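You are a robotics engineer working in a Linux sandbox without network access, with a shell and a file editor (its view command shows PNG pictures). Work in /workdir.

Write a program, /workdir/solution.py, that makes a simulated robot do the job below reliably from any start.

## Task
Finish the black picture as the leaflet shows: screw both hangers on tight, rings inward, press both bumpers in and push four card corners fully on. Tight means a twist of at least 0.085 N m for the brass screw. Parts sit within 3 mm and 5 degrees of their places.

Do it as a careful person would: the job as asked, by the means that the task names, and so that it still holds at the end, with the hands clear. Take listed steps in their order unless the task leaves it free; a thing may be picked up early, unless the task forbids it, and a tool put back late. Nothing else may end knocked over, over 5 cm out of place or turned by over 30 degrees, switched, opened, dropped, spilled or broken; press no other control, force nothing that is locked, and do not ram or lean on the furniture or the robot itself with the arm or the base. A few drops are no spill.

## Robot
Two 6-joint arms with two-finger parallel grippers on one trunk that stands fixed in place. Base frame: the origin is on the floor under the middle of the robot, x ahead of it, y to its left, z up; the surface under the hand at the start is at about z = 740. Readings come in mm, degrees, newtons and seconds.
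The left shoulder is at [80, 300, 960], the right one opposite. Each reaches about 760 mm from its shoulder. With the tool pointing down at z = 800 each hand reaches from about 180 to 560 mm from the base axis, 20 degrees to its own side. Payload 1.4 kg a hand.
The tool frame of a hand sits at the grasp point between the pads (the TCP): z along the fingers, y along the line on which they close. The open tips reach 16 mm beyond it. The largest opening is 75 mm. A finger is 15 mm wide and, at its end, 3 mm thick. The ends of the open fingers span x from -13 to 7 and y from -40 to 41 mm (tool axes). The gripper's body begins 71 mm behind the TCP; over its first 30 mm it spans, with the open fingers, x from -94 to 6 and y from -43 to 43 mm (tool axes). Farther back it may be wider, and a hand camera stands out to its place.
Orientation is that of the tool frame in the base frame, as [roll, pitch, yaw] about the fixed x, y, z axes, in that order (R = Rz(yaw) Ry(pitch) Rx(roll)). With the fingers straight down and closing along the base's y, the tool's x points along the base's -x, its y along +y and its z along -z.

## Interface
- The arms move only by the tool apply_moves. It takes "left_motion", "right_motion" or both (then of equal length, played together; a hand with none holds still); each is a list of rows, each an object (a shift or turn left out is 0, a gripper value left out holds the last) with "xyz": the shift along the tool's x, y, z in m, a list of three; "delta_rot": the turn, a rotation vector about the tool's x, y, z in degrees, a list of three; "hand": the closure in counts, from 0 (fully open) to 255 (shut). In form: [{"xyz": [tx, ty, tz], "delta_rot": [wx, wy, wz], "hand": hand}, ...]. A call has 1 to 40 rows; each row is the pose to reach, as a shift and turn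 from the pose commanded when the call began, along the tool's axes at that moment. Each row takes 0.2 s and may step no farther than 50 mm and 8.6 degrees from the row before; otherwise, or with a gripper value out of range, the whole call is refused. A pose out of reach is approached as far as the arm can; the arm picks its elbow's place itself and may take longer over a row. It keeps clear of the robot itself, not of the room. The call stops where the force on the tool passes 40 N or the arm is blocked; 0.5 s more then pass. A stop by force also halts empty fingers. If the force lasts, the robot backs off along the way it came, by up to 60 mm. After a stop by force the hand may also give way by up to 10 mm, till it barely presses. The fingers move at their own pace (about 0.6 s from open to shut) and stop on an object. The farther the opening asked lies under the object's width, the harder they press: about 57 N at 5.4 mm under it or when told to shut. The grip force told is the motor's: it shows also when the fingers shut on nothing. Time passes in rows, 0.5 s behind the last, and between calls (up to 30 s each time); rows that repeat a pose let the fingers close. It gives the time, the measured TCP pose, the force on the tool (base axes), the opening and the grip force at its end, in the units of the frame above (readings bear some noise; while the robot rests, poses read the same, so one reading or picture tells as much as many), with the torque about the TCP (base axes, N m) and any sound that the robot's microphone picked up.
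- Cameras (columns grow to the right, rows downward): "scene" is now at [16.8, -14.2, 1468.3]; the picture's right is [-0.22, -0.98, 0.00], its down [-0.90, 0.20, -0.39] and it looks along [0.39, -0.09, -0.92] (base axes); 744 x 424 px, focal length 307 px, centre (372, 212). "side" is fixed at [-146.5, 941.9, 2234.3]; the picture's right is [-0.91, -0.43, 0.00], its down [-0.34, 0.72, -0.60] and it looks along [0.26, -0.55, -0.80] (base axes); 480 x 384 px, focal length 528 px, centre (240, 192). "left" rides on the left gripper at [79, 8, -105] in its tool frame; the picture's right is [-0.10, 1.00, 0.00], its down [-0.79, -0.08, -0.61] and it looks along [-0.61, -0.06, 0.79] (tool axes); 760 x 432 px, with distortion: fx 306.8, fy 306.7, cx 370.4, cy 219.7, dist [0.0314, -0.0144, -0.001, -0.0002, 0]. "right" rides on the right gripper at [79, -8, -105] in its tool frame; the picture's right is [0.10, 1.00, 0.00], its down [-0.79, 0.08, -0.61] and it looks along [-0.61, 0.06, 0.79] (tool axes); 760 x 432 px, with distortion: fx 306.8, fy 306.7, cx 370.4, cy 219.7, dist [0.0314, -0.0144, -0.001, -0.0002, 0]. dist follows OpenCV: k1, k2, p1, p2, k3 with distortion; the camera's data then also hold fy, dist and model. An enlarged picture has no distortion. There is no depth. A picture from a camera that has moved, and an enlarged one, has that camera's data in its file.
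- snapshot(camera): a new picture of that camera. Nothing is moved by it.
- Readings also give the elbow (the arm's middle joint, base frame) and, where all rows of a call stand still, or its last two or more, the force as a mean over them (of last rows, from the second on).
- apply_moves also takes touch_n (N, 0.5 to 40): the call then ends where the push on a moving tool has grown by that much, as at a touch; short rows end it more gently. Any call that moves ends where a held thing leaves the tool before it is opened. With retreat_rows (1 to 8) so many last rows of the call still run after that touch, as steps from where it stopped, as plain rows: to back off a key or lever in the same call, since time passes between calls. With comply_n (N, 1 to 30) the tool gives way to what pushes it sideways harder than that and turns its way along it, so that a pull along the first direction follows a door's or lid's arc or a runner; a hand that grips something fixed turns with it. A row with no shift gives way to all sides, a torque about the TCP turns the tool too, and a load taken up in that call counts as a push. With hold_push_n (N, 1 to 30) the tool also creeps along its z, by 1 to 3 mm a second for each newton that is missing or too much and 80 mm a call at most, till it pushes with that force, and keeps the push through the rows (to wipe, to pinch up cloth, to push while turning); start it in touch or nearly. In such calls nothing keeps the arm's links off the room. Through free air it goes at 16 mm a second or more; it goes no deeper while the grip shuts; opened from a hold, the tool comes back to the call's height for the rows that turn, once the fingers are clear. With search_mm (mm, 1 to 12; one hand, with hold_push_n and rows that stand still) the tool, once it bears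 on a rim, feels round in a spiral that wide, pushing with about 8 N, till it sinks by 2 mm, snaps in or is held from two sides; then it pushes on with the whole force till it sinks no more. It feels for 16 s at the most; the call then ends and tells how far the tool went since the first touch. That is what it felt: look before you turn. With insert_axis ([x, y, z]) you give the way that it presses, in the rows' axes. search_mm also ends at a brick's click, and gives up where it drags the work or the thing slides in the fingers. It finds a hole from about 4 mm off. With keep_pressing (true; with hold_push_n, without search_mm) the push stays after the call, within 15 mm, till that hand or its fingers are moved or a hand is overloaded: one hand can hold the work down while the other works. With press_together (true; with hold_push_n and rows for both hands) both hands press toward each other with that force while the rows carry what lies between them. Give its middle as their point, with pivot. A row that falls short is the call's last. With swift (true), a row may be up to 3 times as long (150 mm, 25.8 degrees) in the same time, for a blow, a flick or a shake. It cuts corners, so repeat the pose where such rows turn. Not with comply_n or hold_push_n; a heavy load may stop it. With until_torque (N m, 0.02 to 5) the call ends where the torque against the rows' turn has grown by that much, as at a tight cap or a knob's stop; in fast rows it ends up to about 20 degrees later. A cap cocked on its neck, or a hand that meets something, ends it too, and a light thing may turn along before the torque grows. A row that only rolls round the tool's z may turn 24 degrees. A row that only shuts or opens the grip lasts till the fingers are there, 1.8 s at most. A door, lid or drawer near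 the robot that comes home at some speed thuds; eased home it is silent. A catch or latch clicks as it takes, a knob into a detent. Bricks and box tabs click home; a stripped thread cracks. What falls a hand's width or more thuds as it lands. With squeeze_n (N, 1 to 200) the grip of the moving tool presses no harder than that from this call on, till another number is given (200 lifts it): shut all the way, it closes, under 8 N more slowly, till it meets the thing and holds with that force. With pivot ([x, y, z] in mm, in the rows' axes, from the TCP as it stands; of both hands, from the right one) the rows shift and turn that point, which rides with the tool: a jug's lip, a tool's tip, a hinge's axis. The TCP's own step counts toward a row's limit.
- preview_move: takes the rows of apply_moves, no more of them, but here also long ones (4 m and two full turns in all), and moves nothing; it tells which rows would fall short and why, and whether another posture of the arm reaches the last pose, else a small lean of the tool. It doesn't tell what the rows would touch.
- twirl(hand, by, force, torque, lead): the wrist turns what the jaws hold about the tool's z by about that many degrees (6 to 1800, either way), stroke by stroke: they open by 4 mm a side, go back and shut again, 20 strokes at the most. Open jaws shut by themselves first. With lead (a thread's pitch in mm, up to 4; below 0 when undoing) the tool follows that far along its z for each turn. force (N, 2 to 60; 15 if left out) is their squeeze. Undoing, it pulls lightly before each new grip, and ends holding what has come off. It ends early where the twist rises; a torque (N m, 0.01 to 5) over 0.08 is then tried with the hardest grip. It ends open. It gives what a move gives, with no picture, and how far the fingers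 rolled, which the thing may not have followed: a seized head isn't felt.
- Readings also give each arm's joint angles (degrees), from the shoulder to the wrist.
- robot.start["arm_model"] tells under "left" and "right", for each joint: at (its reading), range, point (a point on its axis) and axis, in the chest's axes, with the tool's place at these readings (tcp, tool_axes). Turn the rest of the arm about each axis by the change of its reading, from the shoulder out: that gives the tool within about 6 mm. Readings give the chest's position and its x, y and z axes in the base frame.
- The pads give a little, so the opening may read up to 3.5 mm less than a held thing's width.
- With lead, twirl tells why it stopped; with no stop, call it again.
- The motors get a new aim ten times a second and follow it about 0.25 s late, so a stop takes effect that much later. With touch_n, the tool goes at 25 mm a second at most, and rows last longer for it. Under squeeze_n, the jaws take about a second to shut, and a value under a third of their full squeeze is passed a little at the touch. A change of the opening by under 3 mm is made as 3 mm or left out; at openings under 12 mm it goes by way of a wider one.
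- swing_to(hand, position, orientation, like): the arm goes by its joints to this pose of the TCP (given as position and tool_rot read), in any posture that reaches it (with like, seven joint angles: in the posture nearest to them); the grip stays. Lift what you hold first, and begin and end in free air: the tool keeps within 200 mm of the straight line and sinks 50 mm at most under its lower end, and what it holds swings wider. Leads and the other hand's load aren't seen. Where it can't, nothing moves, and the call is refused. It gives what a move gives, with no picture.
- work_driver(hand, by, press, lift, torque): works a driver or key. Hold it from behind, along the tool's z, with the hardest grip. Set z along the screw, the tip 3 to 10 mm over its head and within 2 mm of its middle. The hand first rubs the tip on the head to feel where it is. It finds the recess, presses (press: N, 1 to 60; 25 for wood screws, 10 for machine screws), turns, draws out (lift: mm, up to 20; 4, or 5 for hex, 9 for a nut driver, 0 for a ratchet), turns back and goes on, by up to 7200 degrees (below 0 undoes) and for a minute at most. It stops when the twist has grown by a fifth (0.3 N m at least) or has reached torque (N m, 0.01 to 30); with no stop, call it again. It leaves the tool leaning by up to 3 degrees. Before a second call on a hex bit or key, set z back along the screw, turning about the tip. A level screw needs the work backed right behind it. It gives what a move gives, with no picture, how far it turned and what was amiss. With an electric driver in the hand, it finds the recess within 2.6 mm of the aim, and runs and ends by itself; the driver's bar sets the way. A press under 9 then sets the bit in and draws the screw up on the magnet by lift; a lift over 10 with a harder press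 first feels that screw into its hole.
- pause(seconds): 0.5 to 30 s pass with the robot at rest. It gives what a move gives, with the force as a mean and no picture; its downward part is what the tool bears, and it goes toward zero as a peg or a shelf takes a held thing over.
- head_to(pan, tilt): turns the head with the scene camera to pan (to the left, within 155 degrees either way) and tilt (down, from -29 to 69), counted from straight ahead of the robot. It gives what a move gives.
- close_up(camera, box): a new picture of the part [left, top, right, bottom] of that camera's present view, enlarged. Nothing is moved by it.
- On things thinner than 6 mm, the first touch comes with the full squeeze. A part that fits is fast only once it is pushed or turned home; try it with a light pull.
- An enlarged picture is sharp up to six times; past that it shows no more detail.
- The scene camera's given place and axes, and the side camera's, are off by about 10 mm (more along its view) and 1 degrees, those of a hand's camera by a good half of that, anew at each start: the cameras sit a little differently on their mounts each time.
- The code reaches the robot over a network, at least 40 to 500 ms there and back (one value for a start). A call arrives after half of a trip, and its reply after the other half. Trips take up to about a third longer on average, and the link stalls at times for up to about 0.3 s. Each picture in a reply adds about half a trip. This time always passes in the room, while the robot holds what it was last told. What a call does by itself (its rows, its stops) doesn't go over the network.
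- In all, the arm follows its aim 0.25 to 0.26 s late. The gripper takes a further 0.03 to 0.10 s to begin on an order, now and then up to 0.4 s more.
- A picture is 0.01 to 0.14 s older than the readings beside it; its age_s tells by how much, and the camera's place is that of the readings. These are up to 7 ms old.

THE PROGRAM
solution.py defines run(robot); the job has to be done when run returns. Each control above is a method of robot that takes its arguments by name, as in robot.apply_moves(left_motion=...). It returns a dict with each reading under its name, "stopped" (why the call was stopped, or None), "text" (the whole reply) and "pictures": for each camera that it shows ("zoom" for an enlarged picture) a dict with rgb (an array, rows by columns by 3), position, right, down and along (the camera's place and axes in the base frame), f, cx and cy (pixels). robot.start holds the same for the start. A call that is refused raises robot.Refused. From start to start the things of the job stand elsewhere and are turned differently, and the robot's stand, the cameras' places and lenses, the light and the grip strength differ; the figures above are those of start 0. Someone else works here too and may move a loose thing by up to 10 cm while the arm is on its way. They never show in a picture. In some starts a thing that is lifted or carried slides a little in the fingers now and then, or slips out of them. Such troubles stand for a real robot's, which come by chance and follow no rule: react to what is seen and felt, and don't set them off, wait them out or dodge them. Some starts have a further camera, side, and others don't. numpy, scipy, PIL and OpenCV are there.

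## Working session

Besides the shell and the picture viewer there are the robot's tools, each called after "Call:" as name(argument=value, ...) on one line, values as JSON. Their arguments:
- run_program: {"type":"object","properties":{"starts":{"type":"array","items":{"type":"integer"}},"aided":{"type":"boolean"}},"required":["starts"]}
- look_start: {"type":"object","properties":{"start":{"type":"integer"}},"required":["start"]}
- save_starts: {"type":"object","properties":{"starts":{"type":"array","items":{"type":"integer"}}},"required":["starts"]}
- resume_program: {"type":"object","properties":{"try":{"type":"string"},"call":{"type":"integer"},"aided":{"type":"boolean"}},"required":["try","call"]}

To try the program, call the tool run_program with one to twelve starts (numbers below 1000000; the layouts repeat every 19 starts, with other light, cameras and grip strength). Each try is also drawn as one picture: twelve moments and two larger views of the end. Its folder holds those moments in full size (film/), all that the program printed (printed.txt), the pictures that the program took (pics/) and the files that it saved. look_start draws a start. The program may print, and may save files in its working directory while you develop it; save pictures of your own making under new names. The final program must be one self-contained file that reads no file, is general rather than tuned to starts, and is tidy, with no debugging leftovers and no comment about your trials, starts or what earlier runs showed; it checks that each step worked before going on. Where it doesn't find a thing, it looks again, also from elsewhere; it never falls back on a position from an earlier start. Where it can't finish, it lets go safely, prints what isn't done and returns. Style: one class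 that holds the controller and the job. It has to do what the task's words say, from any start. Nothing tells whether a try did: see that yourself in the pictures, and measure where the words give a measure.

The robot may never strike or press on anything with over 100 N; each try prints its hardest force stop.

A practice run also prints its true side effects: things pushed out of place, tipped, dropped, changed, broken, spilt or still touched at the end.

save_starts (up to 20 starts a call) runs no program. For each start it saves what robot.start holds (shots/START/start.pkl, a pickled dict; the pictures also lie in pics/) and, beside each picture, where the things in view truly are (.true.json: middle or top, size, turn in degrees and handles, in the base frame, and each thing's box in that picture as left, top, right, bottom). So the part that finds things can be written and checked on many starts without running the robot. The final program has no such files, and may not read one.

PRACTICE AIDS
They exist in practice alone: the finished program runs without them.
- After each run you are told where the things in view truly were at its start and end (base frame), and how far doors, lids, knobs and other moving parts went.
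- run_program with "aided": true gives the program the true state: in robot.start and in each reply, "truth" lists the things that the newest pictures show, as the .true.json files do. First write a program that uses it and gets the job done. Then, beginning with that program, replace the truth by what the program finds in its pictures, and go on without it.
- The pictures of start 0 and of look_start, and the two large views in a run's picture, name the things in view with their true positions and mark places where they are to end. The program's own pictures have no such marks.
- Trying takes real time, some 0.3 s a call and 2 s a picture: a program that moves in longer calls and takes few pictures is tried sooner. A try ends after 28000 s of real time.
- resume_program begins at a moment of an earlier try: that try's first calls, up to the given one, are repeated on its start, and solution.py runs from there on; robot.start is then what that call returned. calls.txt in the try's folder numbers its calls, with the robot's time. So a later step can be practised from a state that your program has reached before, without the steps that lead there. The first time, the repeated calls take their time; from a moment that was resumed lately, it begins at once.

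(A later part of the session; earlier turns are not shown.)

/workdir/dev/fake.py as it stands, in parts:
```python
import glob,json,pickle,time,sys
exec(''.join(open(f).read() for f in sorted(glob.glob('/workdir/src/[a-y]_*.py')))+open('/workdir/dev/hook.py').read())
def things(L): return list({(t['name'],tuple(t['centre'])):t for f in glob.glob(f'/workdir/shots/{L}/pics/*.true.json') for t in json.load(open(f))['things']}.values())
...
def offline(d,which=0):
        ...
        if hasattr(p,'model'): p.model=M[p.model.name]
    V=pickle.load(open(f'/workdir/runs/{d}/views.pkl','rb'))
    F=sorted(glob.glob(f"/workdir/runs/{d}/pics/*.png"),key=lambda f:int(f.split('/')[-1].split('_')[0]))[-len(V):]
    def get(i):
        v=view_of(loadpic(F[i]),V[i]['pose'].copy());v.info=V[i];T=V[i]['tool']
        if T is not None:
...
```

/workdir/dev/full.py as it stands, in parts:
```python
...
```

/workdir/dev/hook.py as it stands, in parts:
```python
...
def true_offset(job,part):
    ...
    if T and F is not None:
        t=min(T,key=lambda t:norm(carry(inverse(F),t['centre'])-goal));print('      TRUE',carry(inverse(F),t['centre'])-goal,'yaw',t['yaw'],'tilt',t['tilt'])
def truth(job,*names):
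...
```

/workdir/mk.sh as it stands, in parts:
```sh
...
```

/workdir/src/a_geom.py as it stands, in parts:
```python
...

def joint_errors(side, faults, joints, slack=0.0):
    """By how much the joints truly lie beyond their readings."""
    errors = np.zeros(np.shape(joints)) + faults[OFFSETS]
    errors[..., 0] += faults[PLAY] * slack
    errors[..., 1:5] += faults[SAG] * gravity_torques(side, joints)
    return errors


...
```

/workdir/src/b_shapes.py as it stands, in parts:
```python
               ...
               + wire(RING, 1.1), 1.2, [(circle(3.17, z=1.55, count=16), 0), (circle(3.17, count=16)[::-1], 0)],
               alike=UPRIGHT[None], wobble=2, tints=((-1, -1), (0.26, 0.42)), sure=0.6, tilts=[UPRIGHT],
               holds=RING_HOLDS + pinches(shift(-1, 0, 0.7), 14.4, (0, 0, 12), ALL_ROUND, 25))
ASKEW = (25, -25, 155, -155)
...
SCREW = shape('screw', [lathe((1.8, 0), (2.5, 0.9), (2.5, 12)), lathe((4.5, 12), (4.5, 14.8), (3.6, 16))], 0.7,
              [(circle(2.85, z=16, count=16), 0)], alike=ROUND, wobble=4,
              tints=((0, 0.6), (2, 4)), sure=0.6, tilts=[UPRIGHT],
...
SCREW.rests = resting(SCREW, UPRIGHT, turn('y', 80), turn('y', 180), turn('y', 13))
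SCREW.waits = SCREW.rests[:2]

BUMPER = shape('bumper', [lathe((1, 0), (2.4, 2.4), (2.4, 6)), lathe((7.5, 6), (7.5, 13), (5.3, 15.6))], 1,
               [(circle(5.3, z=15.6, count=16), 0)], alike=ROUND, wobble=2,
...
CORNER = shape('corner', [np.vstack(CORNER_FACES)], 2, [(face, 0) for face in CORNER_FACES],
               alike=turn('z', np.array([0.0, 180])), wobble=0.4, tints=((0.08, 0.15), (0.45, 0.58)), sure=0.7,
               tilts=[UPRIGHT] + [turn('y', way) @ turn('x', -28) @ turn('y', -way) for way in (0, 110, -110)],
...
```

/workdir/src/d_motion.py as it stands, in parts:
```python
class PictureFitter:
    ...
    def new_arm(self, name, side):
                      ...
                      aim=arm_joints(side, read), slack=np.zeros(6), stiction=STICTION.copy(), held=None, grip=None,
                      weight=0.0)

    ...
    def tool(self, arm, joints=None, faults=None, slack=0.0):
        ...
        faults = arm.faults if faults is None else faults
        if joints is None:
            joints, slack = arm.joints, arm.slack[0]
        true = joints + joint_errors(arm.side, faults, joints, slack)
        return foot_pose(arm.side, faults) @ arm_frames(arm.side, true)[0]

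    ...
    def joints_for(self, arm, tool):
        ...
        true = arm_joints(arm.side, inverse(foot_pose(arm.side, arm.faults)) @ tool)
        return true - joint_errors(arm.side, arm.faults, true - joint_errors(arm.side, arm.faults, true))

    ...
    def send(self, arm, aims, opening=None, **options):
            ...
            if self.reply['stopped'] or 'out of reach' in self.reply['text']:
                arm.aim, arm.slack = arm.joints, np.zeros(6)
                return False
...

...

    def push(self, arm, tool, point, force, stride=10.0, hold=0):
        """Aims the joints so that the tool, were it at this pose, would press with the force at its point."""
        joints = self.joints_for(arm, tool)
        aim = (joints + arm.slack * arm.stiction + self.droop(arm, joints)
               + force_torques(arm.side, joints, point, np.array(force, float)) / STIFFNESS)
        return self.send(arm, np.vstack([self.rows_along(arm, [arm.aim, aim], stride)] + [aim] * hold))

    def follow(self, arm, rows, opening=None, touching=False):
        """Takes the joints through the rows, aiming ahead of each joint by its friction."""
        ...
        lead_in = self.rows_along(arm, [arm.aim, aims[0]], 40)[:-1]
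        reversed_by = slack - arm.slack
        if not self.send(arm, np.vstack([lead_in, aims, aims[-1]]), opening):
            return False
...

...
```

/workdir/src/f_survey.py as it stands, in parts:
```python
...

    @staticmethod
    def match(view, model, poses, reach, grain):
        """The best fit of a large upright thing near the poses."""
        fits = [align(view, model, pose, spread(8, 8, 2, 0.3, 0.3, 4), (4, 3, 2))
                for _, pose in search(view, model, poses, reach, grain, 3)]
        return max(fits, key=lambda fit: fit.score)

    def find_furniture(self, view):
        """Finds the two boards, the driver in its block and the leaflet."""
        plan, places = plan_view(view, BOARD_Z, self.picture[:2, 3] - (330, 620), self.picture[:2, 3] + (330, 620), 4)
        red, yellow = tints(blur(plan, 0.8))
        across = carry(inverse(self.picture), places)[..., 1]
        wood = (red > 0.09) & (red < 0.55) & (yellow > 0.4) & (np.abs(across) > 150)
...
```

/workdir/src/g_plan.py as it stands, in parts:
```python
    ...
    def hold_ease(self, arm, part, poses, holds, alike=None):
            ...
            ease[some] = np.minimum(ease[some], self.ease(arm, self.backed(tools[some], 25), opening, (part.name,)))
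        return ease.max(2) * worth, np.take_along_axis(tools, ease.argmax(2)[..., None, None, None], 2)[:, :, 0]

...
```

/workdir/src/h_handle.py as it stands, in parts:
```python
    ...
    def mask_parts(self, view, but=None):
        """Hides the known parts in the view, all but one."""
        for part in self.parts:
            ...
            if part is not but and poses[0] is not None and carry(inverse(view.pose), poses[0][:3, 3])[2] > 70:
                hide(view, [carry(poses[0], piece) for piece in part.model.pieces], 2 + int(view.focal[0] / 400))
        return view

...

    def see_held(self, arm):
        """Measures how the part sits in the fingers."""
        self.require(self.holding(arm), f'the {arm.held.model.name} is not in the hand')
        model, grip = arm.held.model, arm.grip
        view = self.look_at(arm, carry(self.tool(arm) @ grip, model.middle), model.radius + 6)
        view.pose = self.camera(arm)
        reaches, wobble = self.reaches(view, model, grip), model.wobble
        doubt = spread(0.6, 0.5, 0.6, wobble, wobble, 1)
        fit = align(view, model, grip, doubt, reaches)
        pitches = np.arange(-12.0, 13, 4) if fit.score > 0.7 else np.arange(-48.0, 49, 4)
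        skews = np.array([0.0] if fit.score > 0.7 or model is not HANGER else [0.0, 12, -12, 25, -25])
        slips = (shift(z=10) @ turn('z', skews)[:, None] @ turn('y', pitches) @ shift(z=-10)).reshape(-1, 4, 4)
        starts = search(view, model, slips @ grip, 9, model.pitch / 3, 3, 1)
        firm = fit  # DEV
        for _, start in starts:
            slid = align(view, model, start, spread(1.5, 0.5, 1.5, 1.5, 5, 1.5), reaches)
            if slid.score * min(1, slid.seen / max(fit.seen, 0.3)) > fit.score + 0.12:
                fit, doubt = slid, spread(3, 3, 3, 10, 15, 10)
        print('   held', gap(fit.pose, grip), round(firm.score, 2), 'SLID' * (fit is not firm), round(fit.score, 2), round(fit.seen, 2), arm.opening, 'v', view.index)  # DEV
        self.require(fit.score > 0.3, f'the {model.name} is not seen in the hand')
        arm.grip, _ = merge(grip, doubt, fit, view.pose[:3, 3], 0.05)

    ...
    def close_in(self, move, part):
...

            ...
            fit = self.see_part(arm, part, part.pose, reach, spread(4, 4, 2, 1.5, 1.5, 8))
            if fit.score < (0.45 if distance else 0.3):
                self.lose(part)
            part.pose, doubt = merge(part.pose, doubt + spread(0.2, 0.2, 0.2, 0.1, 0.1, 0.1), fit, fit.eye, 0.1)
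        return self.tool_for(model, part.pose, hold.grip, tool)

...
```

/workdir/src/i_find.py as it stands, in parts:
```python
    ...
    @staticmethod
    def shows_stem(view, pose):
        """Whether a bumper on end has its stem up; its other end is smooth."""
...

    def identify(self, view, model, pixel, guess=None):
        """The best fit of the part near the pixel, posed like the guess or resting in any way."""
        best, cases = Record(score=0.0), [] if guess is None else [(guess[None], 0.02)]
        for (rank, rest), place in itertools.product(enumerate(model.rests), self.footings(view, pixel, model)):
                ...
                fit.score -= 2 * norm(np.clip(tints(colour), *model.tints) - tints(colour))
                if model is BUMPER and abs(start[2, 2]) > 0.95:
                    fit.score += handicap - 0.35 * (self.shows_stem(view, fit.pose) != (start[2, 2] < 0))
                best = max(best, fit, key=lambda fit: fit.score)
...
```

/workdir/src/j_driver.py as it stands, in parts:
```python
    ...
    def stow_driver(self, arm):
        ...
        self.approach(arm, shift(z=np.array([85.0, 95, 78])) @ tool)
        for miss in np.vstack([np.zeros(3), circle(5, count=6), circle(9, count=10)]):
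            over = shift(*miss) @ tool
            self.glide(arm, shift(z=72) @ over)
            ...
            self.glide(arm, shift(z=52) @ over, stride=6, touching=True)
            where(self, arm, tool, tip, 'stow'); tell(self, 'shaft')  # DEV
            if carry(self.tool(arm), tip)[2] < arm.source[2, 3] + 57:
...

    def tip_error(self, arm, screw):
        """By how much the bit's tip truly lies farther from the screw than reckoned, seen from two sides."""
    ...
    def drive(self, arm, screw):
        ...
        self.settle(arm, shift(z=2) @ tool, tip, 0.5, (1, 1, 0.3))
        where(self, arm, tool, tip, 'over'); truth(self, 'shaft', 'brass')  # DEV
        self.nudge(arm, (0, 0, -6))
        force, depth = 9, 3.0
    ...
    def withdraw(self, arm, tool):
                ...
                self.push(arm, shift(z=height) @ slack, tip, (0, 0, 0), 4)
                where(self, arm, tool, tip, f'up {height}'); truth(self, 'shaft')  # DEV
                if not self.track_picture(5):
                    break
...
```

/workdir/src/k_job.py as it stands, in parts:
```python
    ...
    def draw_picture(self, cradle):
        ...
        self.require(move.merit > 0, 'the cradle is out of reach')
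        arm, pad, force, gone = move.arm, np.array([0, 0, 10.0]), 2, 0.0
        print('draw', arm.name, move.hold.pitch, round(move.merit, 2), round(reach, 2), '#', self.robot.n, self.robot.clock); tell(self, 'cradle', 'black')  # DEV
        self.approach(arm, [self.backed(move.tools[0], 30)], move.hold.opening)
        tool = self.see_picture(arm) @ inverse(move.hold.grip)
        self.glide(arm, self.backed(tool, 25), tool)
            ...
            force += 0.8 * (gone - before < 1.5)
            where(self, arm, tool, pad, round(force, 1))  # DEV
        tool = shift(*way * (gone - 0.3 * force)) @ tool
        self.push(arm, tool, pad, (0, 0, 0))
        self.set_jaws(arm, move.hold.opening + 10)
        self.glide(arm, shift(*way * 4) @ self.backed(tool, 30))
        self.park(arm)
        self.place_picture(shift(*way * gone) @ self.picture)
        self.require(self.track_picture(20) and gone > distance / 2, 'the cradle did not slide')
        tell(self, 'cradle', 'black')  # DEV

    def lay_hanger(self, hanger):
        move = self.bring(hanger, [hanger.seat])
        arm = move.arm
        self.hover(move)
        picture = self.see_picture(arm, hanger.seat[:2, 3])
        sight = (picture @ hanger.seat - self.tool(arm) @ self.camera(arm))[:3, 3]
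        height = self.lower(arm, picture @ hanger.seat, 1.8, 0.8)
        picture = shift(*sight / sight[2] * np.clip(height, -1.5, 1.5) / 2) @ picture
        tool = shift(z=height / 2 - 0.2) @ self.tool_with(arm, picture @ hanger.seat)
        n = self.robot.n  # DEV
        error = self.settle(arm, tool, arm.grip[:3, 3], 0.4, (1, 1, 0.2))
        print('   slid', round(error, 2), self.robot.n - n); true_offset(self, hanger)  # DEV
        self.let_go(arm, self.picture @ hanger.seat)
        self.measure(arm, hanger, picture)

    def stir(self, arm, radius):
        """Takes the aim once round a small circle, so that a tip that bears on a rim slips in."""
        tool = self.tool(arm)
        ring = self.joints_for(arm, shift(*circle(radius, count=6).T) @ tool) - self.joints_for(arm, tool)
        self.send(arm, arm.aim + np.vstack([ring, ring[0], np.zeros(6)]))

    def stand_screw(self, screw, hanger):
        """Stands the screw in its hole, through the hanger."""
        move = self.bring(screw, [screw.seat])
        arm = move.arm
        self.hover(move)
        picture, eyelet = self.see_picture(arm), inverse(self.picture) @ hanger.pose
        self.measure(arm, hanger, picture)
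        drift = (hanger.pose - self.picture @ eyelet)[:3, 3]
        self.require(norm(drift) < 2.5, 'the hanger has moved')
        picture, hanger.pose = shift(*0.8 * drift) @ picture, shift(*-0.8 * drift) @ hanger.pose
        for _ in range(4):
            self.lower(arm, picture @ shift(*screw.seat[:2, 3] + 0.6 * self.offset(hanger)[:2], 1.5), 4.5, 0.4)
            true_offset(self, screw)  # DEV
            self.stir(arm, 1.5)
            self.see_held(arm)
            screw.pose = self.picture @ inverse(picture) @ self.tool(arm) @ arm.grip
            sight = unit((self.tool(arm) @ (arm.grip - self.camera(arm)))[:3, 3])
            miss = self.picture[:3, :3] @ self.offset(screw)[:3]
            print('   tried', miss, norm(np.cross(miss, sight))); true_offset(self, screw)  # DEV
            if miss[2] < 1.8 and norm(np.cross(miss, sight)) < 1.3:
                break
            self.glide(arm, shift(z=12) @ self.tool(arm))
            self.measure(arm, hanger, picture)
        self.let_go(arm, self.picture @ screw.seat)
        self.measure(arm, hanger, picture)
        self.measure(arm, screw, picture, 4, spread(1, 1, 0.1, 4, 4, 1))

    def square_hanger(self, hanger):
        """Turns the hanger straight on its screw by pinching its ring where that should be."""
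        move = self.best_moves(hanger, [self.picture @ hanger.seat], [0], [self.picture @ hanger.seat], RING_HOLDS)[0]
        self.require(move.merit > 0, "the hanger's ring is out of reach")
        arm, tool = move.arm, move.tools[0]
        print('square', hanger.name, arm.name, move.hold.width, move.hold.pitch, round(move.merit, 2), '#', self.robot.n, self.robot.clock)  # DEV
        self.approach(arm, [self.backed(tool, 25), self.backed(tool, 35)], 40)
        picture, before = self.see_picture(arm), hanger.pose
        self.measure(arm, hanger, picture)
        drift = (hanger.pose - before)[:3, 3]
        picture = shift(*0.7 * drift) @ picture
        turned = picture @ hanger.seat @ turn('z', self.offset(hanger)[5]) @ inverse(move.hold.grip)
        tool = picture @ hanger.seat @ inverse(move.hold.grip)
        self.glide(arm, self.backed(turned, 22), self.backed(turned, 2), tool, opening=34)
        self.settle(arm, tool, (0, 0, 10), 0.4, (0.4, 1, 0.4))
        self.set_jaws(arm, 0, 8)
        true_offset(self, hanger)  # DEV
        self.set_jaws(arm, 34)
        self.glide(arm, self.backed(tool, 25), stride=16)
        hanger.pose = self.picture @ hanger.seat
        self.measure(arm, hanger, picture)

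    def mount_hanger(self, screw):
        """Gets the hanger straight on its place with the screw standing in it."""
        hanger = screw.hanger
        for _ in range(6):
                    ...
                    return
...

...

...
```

View /tmp/m.png

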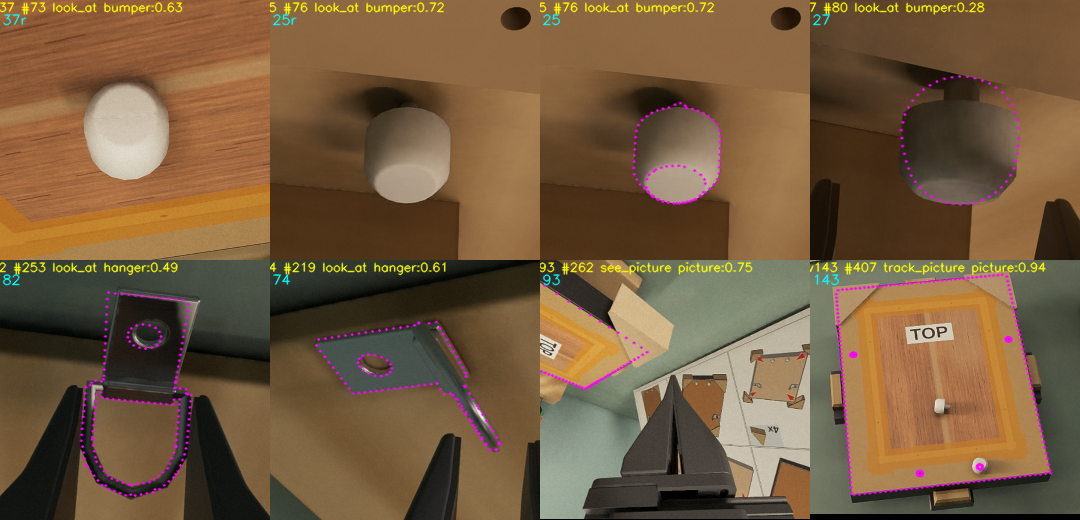

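```bash
cd /workdir; cat > /tmp/e.py <<'E'
exec(open('/workdir/sub.py').read())
# identify
put('i','shows_stem','''
    @staticmethod
    def shows_stem(view, pose):
        """Whether a bumper on end has its stem up; its other end is smooth."""
        middle = carry(pose, (0, 0, 10.8)) + (0, 0, 5.3)
        near = aimed_view(view, middle, np.clip(5.3 * unit(view.pose[:3, 3] - middle)[2] - 1.5, 1.3, 2.9), 0.4)
        shade = np.log(blur(near.image.mean(2), 0.8) + 8)
        ramp = np.c_[np.indices(shade.shape).reshape(2, -1).T, np.ones(shade.size)]
        return np.std(shade.ravel() - ramp @ np.linalg.pinv(ramp) @ shade.ravel()) > 0.05
''')
sub('i',"[(guess[None], 0.02)]","[(guess[None], -0.06)]")
sub('i',"if model is BUMPER and abs(start[2, 2]) > 0.95:\n                    fit.score += handicap - 0.35","if model is BUMPER and abs(start[2, 2]) > 0.95 and unit((view.pose - start)[:3, 3])[2] > 0.6:\n                    fit.score += max(handicap, 0) - 0.35")
# camera elevation
sub('g',"        return ease.max(2) * worth,","        if part.model is not DRIVER:\n            ease *= np.interp(tools[..., 2, :3] @ arm.mount[:3, 2], (-0.3, 0), (1, 0.4))\n        return ease.max(2) * worth,")
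sub('h','''            if fit.score < (0.45 if distance else 0.3):
                self.lose(part)
            part.pose, doubt = merge(''','''            if distance and fit.score < 0.4:
                self.lose(part)
            if fit.score > 0.35:
                part.pose, doubt = merge(''')
put('h','see_picture','''
    def see_picture(self, arm):
        """The picture's pose as this arm finds it from where it is, as far as its camera shows it."""
        view = self.mask_parts(self.look(arm))
        fit = align(view, PICTURE, self.picture, spread(2, 2, 0.6, 0.15, 0.15, 0.7), (9, 5, 3, 2))
        print('   picture', gap(fit.pose, self.picture), round(fit.score, 2), round(fit.seen, 2), 'v', view.index)  # DEV
        return fit.pose if fit.score > 0.5 and fit.seen > 0.2 else self.picture
''')
sub('h',"                hide(view, [carry(poses[0], piece) for piece in part.model.pieces], 2 + int(view.focal[0] / 400))","                pieces = part.model.pieces[getattr(but, 'hanger', None) is part:]\n                hide(view, [carry(poses[0], piece) for piece in pieces], 2 + int(view.focal[0] / 400))")
sub('h','"""Hides the known parts in the view, all but one."""','"""Hides the known parts in the view, all but one and the plate under it."""')
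sub('h',"doubt = spread(0.6, 0.5, 0.6, wobble, wobble, 1)","doubt = spread(0.6, 0.5, 0.6, wobble, wobble, 1)\n        if model is HANGER:\n            swivel = gap(grip @ RING_PLANE @ turn('x', 7) @ inverse(RING_PLANE), grip)\n            doubt += np.outer(swivel, swivel)")
sub('h','''        skews = np.array([0.0] if fit.score > 0.7 or model is not HANGER else [0.0, 12, -12, 25, -25])
        slips = (shift(z=10) @ turn('z', skews)[:, None] @ turn('y', pitches) @ shift(z=-10)).reshape(-1, 4, 4)
        starts = search(view, model, slips @ grip, 9, model.pitch / 3, 3, 1)
''','''        skews = np.array([0.0] if fit.score > 0.7 or model is not HANGER else [0.0, 9, -9, 19, -19, 30, -30])
        slips = shift(z=10) @ turn('y', pitches)[:, None] @ shift(z=-10) @ grip @ RING_PLANE @ turn('x', skews) @ inverse(RING_PLANE)
        starts = search(view, model, slips.reshape(-1, 4, 4), 9, model.pitch / 3, 3, 1)
''')
sub('h',"spread(1.5, 0.5, 1.5, 1.5, 5, 1.5), reaches)","spread(1.5, 0.7, 1.5, 2, 5, 2), reaches)")
put('h','lower','''
    def lower(self, arm, goal, depth, tolerance):
        """Centres the held part just over the goal (picture axes), then aims it that much deeper. Gives the height reached."""
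        point, tool = arm.grip[:3, 3], self.tool_with(arm, self.picture @ goal)
        self.glide(arm, shift(z=4.5) @ tool, shift(z=3) @ tool)
        for last in (False, False, False, False, True):
            tool = self.tool_with(arm, self.see_picture(arm) @ goal)
            miss = carry(self.tool(arm), point) - carry(tool, point)
            print('   over', miss, '#', self.robot.n)  # DEV
            if last or norm(miss[:2]) < 1.3 * tolerance:
                break
            self.require(self.settle(arm, shift(z=1.8) @ tool, point, tolerance, (1, 1, 0.35)) < 3, 'something is in the way')
        self.nudge(arm, (0, 0, -miss[2] - depth))
        print('   down', gap(self.tool(arm) @ arm.grip, tool @ arm.grip))  # DEV
        return (carry(self.tool(arm), point) - carry(tool, point))[2]

    def set_down(self, move):
        """Leaves the held part on the picture's back, to be taken up anew."""
        arm, pose = move.arm, move.poses[1]
        self.hover(move)
        tool = self.tool_for(arm.held.model, pose, arm.grip, move.tools[1])
        if self.ease(arm, tool[None], arm.opening, (arm.held.name,))[0] < 0:
            tool = move.tools[1]
        heights = [carry(place, arm.held.model.points)[:, 2].min() for place in (pose, tool @ arm.grip)]
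        tool = shift(z=heights[0] - heights[1]) @ tool
        self.glide(arm, shift(z=5) @ tool, shift(z=2.5) @ tool)
        self.nudge(arm, (0, 0, tool[2, 3] - self.tool(arm)[2, 3] - 1.5))
        self.let_go(arm, move.rest)
''')
sub('h','''            self.hover(move)
            self.lower(arm, move.poses[1], 1.5, 1.5)
            self.let_go(arm, move.rest)
''','''            self.set_down(move)
''')
put('k','measure','''
    def measure(self, arm, part, reach=4, doubt=ON_LEVEL, needed=True):
        """Places a part on the picture anew with the hand's camera. Gives the picture's pose as this arm finds it."""
        picture = self.see_picture(arm)
        fit = self.see_part(arm, part, picture @ inverse(self.picture) @ part.pose, reach, doubt)
        if fit.score > 0.42:
            part.pose = self.picture @ inverse(picture) @ fit.pose
        elif needed:
            self.lose(part)
        print('   OFFSET', part.name, self.offset(part), end=''); true_offset(self, part) or print()  # DEV
        return picture
''')
put('k','lay_hanger','''
    def lay_hanger(self, hanger):
        """Lays the hanger over its hole."""
        move = self.bring(hanger, [hanger.seat])
        arm = move.arm
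        self.hover(move)
        height = self.lower(arm, hanger.seat, 1.8, 0.8)
        self.see_held(arm)
        for _ in range(3):
            seat = self.see_picture(arm) @ hanger.seat
            sight = (seat - self.tool(arm) @ self.camera(arm))[:3, 3]
            tool = self.tool_with(arm, shift(*sight / sight[2] * np.clip(height, -1.5, 1.5) / 2) @ shift(z=height / 2 - 0.2) @ seat)
            error = gap(self.tool(arm) @ arm.grip, tool @ arm.grip)
            print('   slid', error, '#', self.robot.n)  # DEV
            if norm(error[:2]) < 0.55 and abs(error[5]) < 1.5:
                break
            self.settle(arm, tool, arm.grip[:3, 3], 0.4, (1, 1, 0.2))
        self.let_go(arm, self.picture @ hanger.seat)
        self.measure(arm, hanger)
''')
put('k','stir','')
put('k','stand_screw','''
    def stand_screw(self, screw, hanger):
        """Stands the screw in its hole, through the hanger. Once in, it holds the picture, so it is not taken away again."""
        move = self.bring(screw, [screw.seat])
        arm, trim = move.arm, np.zeros(3)
        self.hover(move)
        self.measure(arm, hanger)
        self.require(self.sits(hanger, 2.5, 30), 'the hanger has moved')
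        for _ in range(6):
            self.lower(arm, shift(*0.7 * self.offset(hanger)[:2] + trim[:2], 2.5) @ screw.seat, 3.8, 0.4)
            arm.source = self.tool(arm)
            self.see_held(arm)
            picture = self.measure(arm, hanger, needed=False)
            tip, eye = (inverse(picture) @ self.tool(arm) @ np.array([arm.grip, self.camera(arm)]))[:, :3, 3]
            miss, sight = tip - screw.seat[:3, 3] - 0.7 * self.offset(hanger)[:3], unit(tip - eye)
            on_rim = (miss - sight * (miss[2] - 2.3) / sight[2]) * (1, 1, 0)
            print('   tried', miss, norm(np.cross(miss, sight)), on_rim, end=''); true_offset(self, screw) or print()  # DEV
            if norm(np.cross(miss, sight)) < 1.2:
                self.nudge(arm, picture[:3, :3] @ -on_rim * np.clip(miss[2] / 3, 0, 1) - (0, 0, 1.5))
                break
            trim = np.clip(trim - 0.4 * on_rim, -2, 2)
        self.let_go(arm, self.picture @ screw.seat)
        self.measure(arm, hanger)
        self.measure(arm, screw, 4, spread(1, 1, 0.1, 4, 4, 1))
''')
put('k','square_hanger','''
    def square_hanger(self, hanger):
        """Turns the hanger straight on its screw by its ring."""
        move = self.best_moves(hanger, [self.picture @ hanger.seat], [0], [hanger.pose], RING_HOLDS)[0]
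        self.require(move.merit > 0, "the hanger's ring is out of reach")
        arm, hand = move.arm, inverse(move.hold.grip)
        print('square', hanger.name, arm.name, move.hold.width, move.hold.pitch, round(move.merit, 2), '#', self.robot.n, self.robot.clock)  # DEV
        self.approach(arm, [self.backed(move.tools[1], 25), self.backed(move.tools[1], 35)], 40)
        picture = self.measure(arm, hanger)
        way = picture @ hanger.seat @ turn('z', np.linspace(self.offset(hanger)[5], 0, 4)) @ hand
        self.glide(arm, self.backed(way[0], 22), way[0], opening=34)
        self.settle(arm, way[0], (0, 0, 10), 0.7, (0.4, 1, 0.4))
        self.set_jaws(arm, 0, 8)
        self.glide(arm, *way[1:], stride=4, touching=True)
        hanger.pose = self.picture @ hanger.seat
        for _ in range(6):
            self.measure(arm, hanger, 4, spread(1, 1, 0.5, 4, 2, 5), False)
            if abs(self.offset(hanger)[5]) < 1.5:
                break
            self.nudge(arm, -hanger.pose[:3, 1] * np.clip(0.25 * self.offset(hanger)[5], -1, 1))
        self.set_jaws(arm, 34)
        self.glide(arm, self.backed(self.tool(arm), 25), stride=16)
        hanger.pose = self.picture @ hanger.seat
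        self.measure(arm, hanger)
''')
sub('k',"if self.sits(hanger, 2.5, 2.5):","if self.sits(hanger, 2.5, 3):")
sub('k',"self.sits(hanger, 1.3, 15)","self.sits(hanger, 1.5, 15)")
sub('k','''        picture = self.see_picture(arm, bumper.seat[:2, 3])
''','')
sub('k',"self.lower(arm, picture @ shift(*miss[:2], 6) @ bumper.seat, 5.5, 0.6)","self.lower(arm, shift(*miss[:2], 6) @ bumper.seat, 5.5, 0.6)")
sub('k','''        picture = self.see_picture(arm)
        self.measure(arm, bumper, picture, 4,''','''        picture = self.measure(arm, bumper, 4,''')
sub('k','''        self.measure(arm, bumper, picture, 4, spread(0.3, 0.3, 2, 2, 2, 1))
        self.require('snap' in heard or self.sits(bumper, 0.9, 5), 'the bumper did not snap in')''','''        if 'snap' not in heard:
            self.measure(arm, bumper, 4, spread(0.3, 0.3, 2, 2, 2, 1))
            self.require(bumper.setbacks and self.sits(bumper, 1.2, 5), 'the bumper did not snap in')
        bumper.tight = True''')
sub('k','''        picture = self.see_picture(arm)
        self.measure(arm, corner, picture, 10,''','''        picture = self.measure(arm, corner, 10,''')
sub('k','''        self.measure(arm, corner, self.see_picture(arm), 8, spread(4, 4, 0.3, 1, 1, 8))''','''        self.park(arm)
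        self.track_picture(5)
        self.review(corner)
        print('   OFFSET', corner.name, corner.pose is None or self.offset(corner), end=''); true_offset(self, corner) or print()  # DEV''')
sub('k',"if self.sits(corner, 1.8, 3):\n                return\n            self.track_picture(5)\n","if self.sits(corner, 2.6, 3):\n                return\n")
sub('k',"        where(self, arm, way[-1], pads[index]); true_offset(self, corner)  # DEV\n","")
sub('k',"            where(self, arm, way[-1], pads[index], force); true_offset(self, corner)  # DEV\n","")
sub('k',"            where(self, arm, tool, tip, force); true_offset(self, bumper)  # DEV\n","")
sub('k',"            where(self, arm, tool, pad, round(force, 1))  # DEV\n","")
sub('k',"        where(self, arm, stage(picture, depth, 0, 0), lip); true_offset(self, corner)  # DEV\n","")
sub('k',"        tool = shift(*way * (gone - 0.3 * force)) @ tool\n","        tool = self.tool(arm)\n")
sub('k',"np.array([0, 0, 10.0]), 2, 0.0","np.array([0, 0, 10.0]), 4, 0.0")
sub('k',"ran = self.push(arm, shift(z=1) @ tool","ran = self.push(arm, shift(z=1.5) @ tool")
sub('dev/hook.py',"'yaw',t['yaw'],'tilt',t['tilt'])","'yaw',t['yaw'],'tilt',t['tilt']);return 1")
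# hidden give
sub('a',"def joint_errors(side, faults, joints, slack=0.0):\n    \"\"\"By how much the joints truly lie beyond their readings.\"\"\"","def joint_errors(side, faults, joints, slack=0.0, torques=np.zeros(6)):\n    \"\"\"By how much the joints truly lie beyond their readings while they exert these torques on the world.\"\"\"")
sub('a',"faults[SAG] * gravity_torques(side, joints)","faults[SAG] * (gravity_torques(side, joints) - torques[..., 1:5])")
sub('d',"                      weight=0.0)","                      weight=0.0, pressing=np.zeros(6))")
sub('d','''        if joints is None:
            joints, slack = arm.joints, arm.slack[0]
        true = joints + joint_errors(arm.side, faults, joints, slack)
''','''        joints, slack, pressing = (arm.joints, arm.slack[0], arm.pressing) if joints is None else (joints, slack, 0.0)
        true = joints + joint_errors(arm.side, faults, joints, slack, self.burden(arm, joints) + pressing)
''')
sub('d','''        return true - joint_errors(arm.side, arm.faults, true - joint_errors(arm.side, arm.faults, true))''','''        rough = true - joint_errors(arm.side, arm.faults, true)
        return true - joint_errors(arm.side, arm.faults, rough, 0.0, self.burden(arm, rough))''')
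put('d','droop','''
    @staticmethod
    def burden(arm, joints):
        """The joint torques that bear the load in the hand."""
        if not arm.weight:
            return np.zeros(6)
        return force_torques(arm.side, joints, carry(arm.grip, arm.held.model.middle), (0, 0, arm.weight))

    def droop(self, arm, joints):
        """By how much the joints must aim beyond their place to bear the load in the hand."""
        return self.burden(arm, joints) / STIFFNESS
''')
put('d','push','''
    def push(self, arm, tool, point, force, stride=10.0, hold=0):
        """Aims the joints so that the tool, were it at this pose, would press with the force at its point."""
        joints = self.joints_for(arm, tool)
        arm.pressing = force_torques(arm.side, joints, point, np.array(force, float))
        aim = joints + self.droop(arm, joints) + arm.pressing * (1 / STIFFNESS + np.r_[0, arm.faults[SAG], 0])
        return self.send(arm, np.vstack([self.rows_along(arm, [arm.aim, aim], stride)] + [aim] * hold))
''')
sub('d',"                arm.aim, arm.slack = arm.joints, np.zeros(6)","                arm.aim, arm.slack, arm.pressing = arm.joints, np.zeros(6), np.zeros(6)")
sub('d',"        reversed_by = slack - arm.slack\n","        reversed_by, arm.pressing = slack - arm.slack, np.zeros(6)\n")
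put('j','tip_error','''
    def tip_error(self, arm, screw, watched=False):
        """By how much the bit's tip truly lies farther from the screw than reckoned, seen from two sides.

        With watched, the other hand's camera is already in place.
        """
        watcher, head, bit = self.other(arm), carry(screw.pose, (0, 0, 16)), self.tool(arm) @ arm.grip
        sights, firmness, pull = [], np.eye(3) / 4.0**2, np.zeros(3)
        for looker, in_place in ((None, True), (watcher, watched), (watcher, False), (watcher, False), (watcher, False)):
            if len(sights) == 2 or not (in_place or self.watch(watcher, bit, head, sights)):
                break
            view = self.look_at(looker, head + (0, 0, 8), 28)
            start = shift(*np.linalg.solve(firmness, pull)) @ bit
            fits = [self.refit(view, model, pose, reach, spread(3, 3, 3, 0.7, 0.7, 1))
                    for model, pose, reach in ((BIT, start, 10), (SCREW_HEAD, screw.pose, 6))]
            sight = unit(head - view.pose[:3, 3])
            level = unit(np.cross(sight, (0, 0, 1)))
            across = np.array([level / 0.2, np.cross(sight, level) / 0.6])
            error = (fits[0].pose - bit)[:3, 3] - carry(fits[1].pose, (0, 0, 16)) + head
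            print('   tip', across @ error * (0.2, 0.6), 'sight', sight, [round(float(f.score), 2) for f in fits], 'v', view.index)  # DEV
            if min(fit.score for fit in fits) > 0.35:
                sights.append(sight)
                firmness, pull = firmness + across.T @ across, pull + across.T @ across @ error
        self.require(sights, 'the screw and the bit are not seen')
        return np.linalg.solve(firmness, pull)
''')
sub('b',"SCREW.waits = SCREW.rests[:2]\n","SCREW.waits = SCREW.rests[:2]\nSCREW_HEAD = shape('screw head', [lathe((2.5, 6), (2.5, 12)), SCREW.pieces[1]], 0.7, SCREW.loops)\n")
put('j','drive','''
    def set_bit(self, arm, screw):
        """Sets the bit into the screw's recess under a light push."""
        head, tip = self.picture @ shift(*screw.seat[:2, 3], 16 + (inverse(self.picture) @ screw.pose)[2, 3]), arm.grip[:3, 3]
        tool = self.hold_ease(arm, self.driver, [head], [Record(grip=arm.grip, opening=arm.opening, worth=1)], ROUND)[1][0, 0]
        self.approach(arm, shift(z=np.array([16.0, 25, 35])) @ tool)
        self.glide(arm, shift(z=11) @ tool)
        error, trim = self.tip_error(arm, screw), np.zeros(3)
        for _ in range(6):
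            aim = shift(*trim - error) @ tool
            self.glide(arm, shift(z=4) @ aim)
            self.settle(arm, shift(z=1.5) @ aim, tip, 0.5, (1, 1, 0.3))
            where(self, arm, aim, tip, f'over {error}'); truth(self, 'shaft')  # DEV
            self.nudge(arm, (0, 0, -4))
            self.push(arm, shift(z=-2.5) @ aim, tip, (0, 0, -1.5), 5)
            error = self.tip_error(arm, screw, True)
            miss = carry(self.tool(arm), tip) + error - head[:3, 3]
            where(self, arm, aim, tip, f'set {miss}'); truth(self, 'shaft')  # DEV
            if norm(miss[:2]) < 1:
                return
            trim = np.clip(trim - 0.3 * miss * (1, 1, 0), -1.5, 1.5)
            self.glide(arm, shift(z=5 - miss[2]) @ self.tool(arm), stride=5)
        self.require(False, 'the bit does not find the recess')

    def drive(self, arm, screw):
        """Presses the driver into the screw, which starts it, till its clutch clicks."""
        self.set_bit(arm, screw)
        self.park(self.other(arm))
        tool, tip, force, sunk = self.tool(arm), arm.grip[:3, 3], 5, np.zeros(3)
        for _ in range(30):
            ran = self.push(arm, shift(z=sunk[2] - 1) @ tool, tip, (0, 0, -force), hold=6)
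            before, sunk = sunk, carry(self.tool(arm), tip) - carry(tool, tip)
            screw.tight = 'click' in self.reply['text']
            if _ < 2 or screw.tight or _ % 6 == 5: where(self, arm, tool, tip, force); truth(self, 'shaft', *['brass'] * screw.tight)  # DEV
            if screw.tight or not (ran and self.holding(arm)) or norm(sunk[:2]) > 6 or sunk[2] < -SCREW_TRAVEL - 6:
                break
            force = min(force + 2 * (force < 10 or before[2] - sunk[2] < 0.5), 17)
        screw.pose = self.picture @ screw.seat @ shift(z=-SCREW_TRAVEL) if screw.tight else screw.pose
        self.require(self.holding(arm), 'the driver has left the hand')
        self.withdraw(arm, shift(*sunk * (0.5, 0.5, 1)) @ tool)
        truth(self, 'brass', 'hanger')  # DEV
        self.require(screw.tight, 'the driver did not click')
''')
sub('j',"truth(self, 'shaft', 'brass')  # DEV\n            for height","truth(self, 'shaft')  # DEV\n            for height")
sub('j',"for miss in np.vstack([np.zeros(3), circle(5, count=6), circle(9, count=10)]):\n            over = shift(*miss) @ tool",
"ahead, aside = unit(tool[:3, 2] * (1, 1, 0)), tool[:3, 1] * (1, 1, 0)\n        for across, along in itertools.product((0, 5, -5, 10, -10), (-1, -7, 4)):\n            over = shift(*along * ahead + across * aside) @ tool")
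sub('j',"where(self, arm, tool, tip, 'stow'); tell(self, 'shaft')","where(self, arm, tool, tip, 'stow')",2)
# review / recover
put('l','review','''
    def review(self, part, guess=None):
        """Checks with the scene camera that the part is where it is taken or guessed to be, and places it anew."""
        model, pose = part.model, part.pose if guess is None else guess
        middle, poses = carry(pose, model.middle), [pose]
        view = self.mask_parts(self.mask_room(self.look_at(None, middle, model.radius + 10)), part)
        if model is SCREW and norm((pose - self.picture @ part.seat)[:2, 3]) < 2.5:
            model, poses = SCREW_HEAD, self.picture @ part.seat @ shift(z=-np.linspace(0, SCREW_TRAVEL, 7))
        reach, turns = (0.4 * model.radius, np.arange(-30.0, 31, 6)) if len(poses) == 1 else (0.8, (0.0,))
        fit = max((self.refit(view, model, start, reach, ON_LEVEL, turns) for start in poses),
                  key=lambda fit: fit.score - 0.1 * norm((fit.pose - poses[0])[:2, 3]))
        print('   review', part.name, gap(fit.pose, pose), round(fit.score, 2), round(fit.seen, 2), 'v', view.index)  # DEV
        if fit.seen > 0.45:
            part.pose, part.hint = fit.pose if fit.score > 0.5 else None, middle
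''')
sub('l','''                self.approach(arm, [self.backed(arm.source, 25), self.backed(arm.source, 40)])
''','''                if norm((arm.source - self.tool(arm))[:3, 3]) > 15:
                    self.approach(arm, [self.backed(arm.source, 25), self.backed(arm.source, 40)])
''')
sub('l','''                self.review(part)
''','''                self.review(part)
            if part.pose is None and norm(part.hint - carry(self.picture @ part.seat, part.model.middle)) < 35:
                self.review(part, self.picture @ part.seat)
''')
sub('lg',"or w[0]=='lowered' and float(w[1])<1.6 and int(w[2])<8","or w[0] in ('File','FINAL') or w[0][0] in '~^'")
E
python3 /tmp/e.py; cat > dev/t43.py <<'E'
exec(open('/workdir/dev/fake.py').read())
job,G=offline('034_start2');v=G(25)
p=min((p for p in job.parts if p.model is BUMPER),key=lambda p:norm(project(v,p.pose[:3,3])-(380,216)))
f=job.identify(v,BUMPER,project(v,carry(p.pose,BUMPER.middle)),p.pose);print(gap(f.pose,p.pose),f.score)
job,G=offline('034_start8',-1);arm=job.arms[0];arm.pressing=np.zeros(6)
for i in (82,83):
    v=G(i);arm.held=job.parts[1];arm.hold=[h for h in RING_HOLDS if h.pitch==-15]
    arm.hold=min(arm.hold,key=lambda h:norm(gap(job.camera(arm)@v.info['fits'][0][1],h.grip)));arm.grip=arm.hold.grip;arm.opening=22.1;job.look_at=lambda *a:v;t=time.time();job.see_held(arm);print(time.time()-t)
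E
python3 dev/t43.py; python3 dev/t37.py 2>&1 | tail -8 | cut -c1-200
```

```text
[-0.36  0.05  1.69  0.11 -0.08  2.25] 0.8132663921702639Traceback (most recent call last):
  File "/workdir/dev/t43.py", line 8, in <module>
    arm.hold=min(arm.hold,key=lambda h:norm(gap(job.camera(arm)@v.info['fits'][0][1],h.grip)));arm.grip=arm.hold.grip;arm.opening=22.1;job.look_at=lambda *a:v;t=time.time();job.see_held(arm);print(time.time()-t)
                                                                                                                                                                             ~~~~~~~~~~~~^^^^^
  File "<string>", line 1282, in see_held
AttributeError: 'types.SimpleNamespace' object has no attribute 'index'
```

```bash
cd /workdir; cat > /tmp/e.py <<'E'
exec(open('/workdir/sub.py').read())
sub('k','''    def measure(self''','''    def in_hole(self, part):
        return self.sits(part, SCREW_TRAVEL + 2, 20) and norm(self.offset(part)[:2]) < 2.5

    def measure(self''')
sub('k',"if self.sits(screw, 2.5, 20) and","if self.in_hole(screw) and")
sub('k',"self.sits(screw, 11, 20)","self.in_hole(screw)")
sub('k',"if not self.sits(bumper, 4.5, 20):","if not self.in_hole(bumper):")
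sub('dev/fake.py',"v.info=V[i];","v.info=V[i];v.index=1000+i;")
sub('dev/fake.py',"    V=pickle.load","    for a in job.arms: a.__dict__.setdefault('pressing',np.zeros(6))\n    V=pickle.load")
E
python3 /tmp/e.py; python3 dev/t43.py; cat dev/t37.py | cut -c1-220
```

```text
[-0.36  0.05  1.69  0.11 -0.08  2.25] 0.8132663921702639
   held [-1.44  1.07 -2.14  6.45  3.61  4.8 ] 0.3 SLID 0.53 0.91 22.1 v 1082
0.35831737518310547
   held [-2.76  1.21  1.78  7.2  -3.99  5.72] 0.3 SLID 0.6 0.96 22.1 v 1083
0.36766839027404785
exec(open('/workdir/dev/fake.py').read())
for d in sys.argv[1:]:
    job,G=offline('032_start'+d);T=[t for t in pickle.load(open(f'/workdir/runs/032_start{d}/truth.pkl','rb')) if t['name'] in KINDS];gauge=job.picture@inverse(shift(*FRAMES[int(d)%19],824))
    job.let_downs=[];job.parts=[Record(name=m.name,model=m,pose=None,hint=np.zeros(3)) for m in [HANGER,SCREW,BUMPER,CORNER,CORNER]*2];F=[];t=time.time()
    so=sys.stdout;sys.stdout=open('/dev/null','w')
    for i in (3,4,5,6,7,9):
        v=G(i);v.index=i;F+=job.spot(v,[CORNER] if i==9 else [m for m in (SCREW,BUMPER,HANGER) if any(p.model is m and p.pose is None for p in job.parts)]);job.claim(F,0)
    job.claim(F,.15);sys.stdout=so;s=f'{d} {time.time()-t:.0f}s'
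    for p in job.parts:
        if p.pose is None: s+=f' {p.name}:MISSING';continue
        mid=carry(p.pose,p.model.middle if p.model is not CORNER else (0,0,3.5));n=min([t for t in T if KINDS[t['name']] is p.model],key=lambda t:norm(carry(gauge,t['centre'])-mid))
        s+=f" {p.name[0]}:{[f.score for f in F if f.pose is p.pose][0]:.2f},e{norm(carry(gauge,n['centre'])-mid):.0f}"+(f",t{np.degrees(np.arccos(p.pose[2,2])):.0f}/{n['tilt']:.0f}" if p.model is not CORNER else '')
    print(s)
```

```bash
cd /workdir; python3 dev/t37.py 20 22 25 26 28 34 35 37 | cut -c1-220; cat >> dev/t43.py <<'E'
    g=arm.hold.grip;R=job.reaches(v,HANGER,g)
    for D,RR in ((spread(1,1,1,4,4,4),np.r_[1.6*R[0],R[0],R]),(spread(1,2,1,6,6,6),np.r_[1.6*R[0],R[0],R])):
        f=align(v,HANGER,g,D,RR);print(gap(inverse(g)@f.pose,np.eye(4)),f.score)
    f=align(v,HANGER,arm.grip,spread(2,2,2,6,6,6),np.r_[R,R]);print(gap(inverse(g)@f.pose,np.eye(4)),f.score)
E
python3 dev/t43.py
```

```text
20 22s h:0.75,e15,t2/0 s:0.71,e14,t0/0 b:0.82,e1,t0/0 c:0.86,e1 c:0.85,e1 h:0.71,e1,t1/0 s:0.78,e1,t1/0 b:0.69,e1,t180/180 c:0.83,e1 c:0.82,e1
22 14s h:0.73,e3,t0/0 s:0.75,e1,t0/0 b:0.84,e1,t1/0 c:0.79,e3 c:0.77,e0 h:0.71,e1,t1/0 s:0.59,e1,t13/12 b:0.84,e1,t180/180 c:0.74,e2 corner:MISSING
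25 60s h:0.70,e2,t1/0 s:0.66,e1,t1/0 b:0.78,e1,t0/0 c:0.85,e1 c:0.84,e1 hanger:MISSING s:0.56,e1,t0/0 bumper:MISSING c:0.83,e1 c:0.75,e2
26 25s h:0.67,e3,t1/0 s:0.66,e2,t0/0 b:0.84,e2,t1/0 c:0.77,e2 c:0.77,e2 h:0.72,e8,t0/0 s:0.72,e2,t1/0 b:0.80,e2,t1/0 c:0.74,e2 c:0.72,e1
28 20s h:0.73,e2,t1/0 s:0.80,e1,t0/0 b:0.81,e1,t1/0 c:0.81,e1 c:0.80,e1 h:0.71,e2,t0/0 s:0.77,e2,t0/0 b:0.80,e1,t0/0 c:0.78,e1 c:0.74,e1
34 21s h:0.72,e2,t60/60 s:0.74,e1,t0/0 b:0.86,e1,t0/0 c:0.88,e1 c:0.87,e1 h:0.68,e2,t1/0 s:0.73,e1,t1/0 b:0.86,e1,t0/0 c:0.86,e1 c:0.85,e1
35 16s h:0.76,e1,t1/0 s:0.73,e1,t0/0 b:0.82,e1,t1/0 c:0.83,e1 c:0.83,e1 h:0.72,e2,t1/0 s:0.67,e1,t0/0 b:0.78,e0,t180/180 c:0.82,e1 c:0.80,e1
37 53s h:0.68,e2,t1/0 s:0.74,e0,t0/0 b:0.85,e1,t1/0 c:0.83,e1 c:0.82,e1 hanger:MISSING s:0.76,e2,t0/0 bumper:MISSING c:0.81,e1 c:0.77,e1
[-0.36  0.05  1.69  0.11 -0.08  2.25] 0.8132663921702639
   held [-1.44  1.07 -2.14  6.45  3.61  4.8 ] 0.3 SLID 0.53 0.91 22.1 v 1082
0.48047327995300293
[ 1.17  1.01  0.98  0.03 -1.1  -4.01] 0.4992210855885095
[ 1.21  1.03  0.97 -0.31 -1.37 -4.03] 0.5021999696897053
[ 0.94  0.95  2.44 -4.18  3.99 -5.53] 0.5534505708676832
   held [-2.76  1.21  1.78  7.2  -3.99  5.72] 0.3 SLID 0.6 0.96 22.1 v 1083
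0.4996836185455322
[ 1.1   1.05  1.03 -1.39 -0.72 -4.33] 0.6051125513606491
[ 1.13  1.06  1.01 -1.57 -0.75 -4.46] 0.6076187950549592
[ 2.88  1.18 -0.74 -5.86 -3.66 -7.49] 0.5976533018089888
```

```bash
cd /workdir; cat > /tmp/e.py <<'E'
exec(open('/workdir/sub.py').read())
put('h','see_held','''
    def see_held(self, arm):
        """Measures how the part sits in the fingers."""
        self.require(self.holding(arm), f'the {arm.held.model.name} is not in the hand')
        model, grip = arm.held.model, arm.grip
        view = self.look_at(arm, carry(self.tool(arm) @ grip, model.middle), model.radius + 6)
        view.pose = self.camera(arm)
        reaches, doubt = self.reaches(view, model, grip), spread(*model.wobble)
        fit = align(view, model, grip, doubt, np.r_[1.5 * reaches[0], reaches])
        pitches = np.arange(-12.0, 13, 4) if fit.score > 0.7 else np.arange(-48.0, 49, 4)
        skews = np.array([0.0] if fit.score > 0.7 or model is not HANGER else [0.0, 12, -12, 25, -25])
        slips = (shift(z=10) @ turn('z', skews)[:, None] @ turn('y', pitches) @ shift(z=-10)).reshape(-1, 4, 4)
        firm = fit  # DEV
        for _, start in search(view, model, slips @ grip, 9, model.pitch / 3, 3, 1):
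            slid = align(view, model, start, spread(1.5, 0.7, 1.5, 2, 5, 3), reaches)
            if slid.score * min(1, slid.seen / max(fit.seen, 0.3)) > fit.score + 0.12:
                fit, doubt = slid, spread(3, 3, 3, 10, 15, 10)
        print('   held', gap(fit.pose, grip), round(firm.score, 2), 'SLID' * (fit is not firm), round(fit.score, 2), round(fit.seen, 2), arm.opening, 'v', view.index)  # DEV
        self.require(fit.score > 0.3, f'the {model.name} is not seen in the hand')
        arm.grip, _ = merge(grip, 4 * doubt, fit, view.pose[:3, 3], 0.05)
''')
sub('b',"wobble=2, tints=((-1","wobble=(0.8, 0.9, 0.8, 2.5, 2.5, 4), tints=((-1")
sub('b',"wobble=4,","wobble=(0.6, 0.5, 0.6, 4, 4, 1),")
sub('b',"wobble=2,\n","wobble=(0.6, 0.5, 0.6, 2, 2, 1),\n")
sub('b',"wobble=0.4,","wobble=(1.2, 0.6, 1.2, 0.4, 1.5, 1),")
E
python3 /tmp/e.py; python3 dev/t43.py | grep held; cat > /tmp/st.py <<'E'
PictureFitter.attempt.__defaults__=(2,)
def stages(job,s,b,c):
    k=(round(frame_of(job)[0,3],-1),round(frame_of(job)[1,3],-1))
    return (s,[],[]) if k!=(350,-70) else ([],b,c)
E
./mk.sh dev/full.py /tmp/st.py
```

```text
   held [-0.43  0.63 -0.27  0.32 -0.76  2.1 ] 0.35  0.35 0.9 22.1 v 1082
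   held [-1.23  0.98 -0.91  1.52 -0.61  3.19] 0.34 SLID 0.58 0.91 22.1 v 1083
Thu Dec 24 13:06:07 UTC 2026
```

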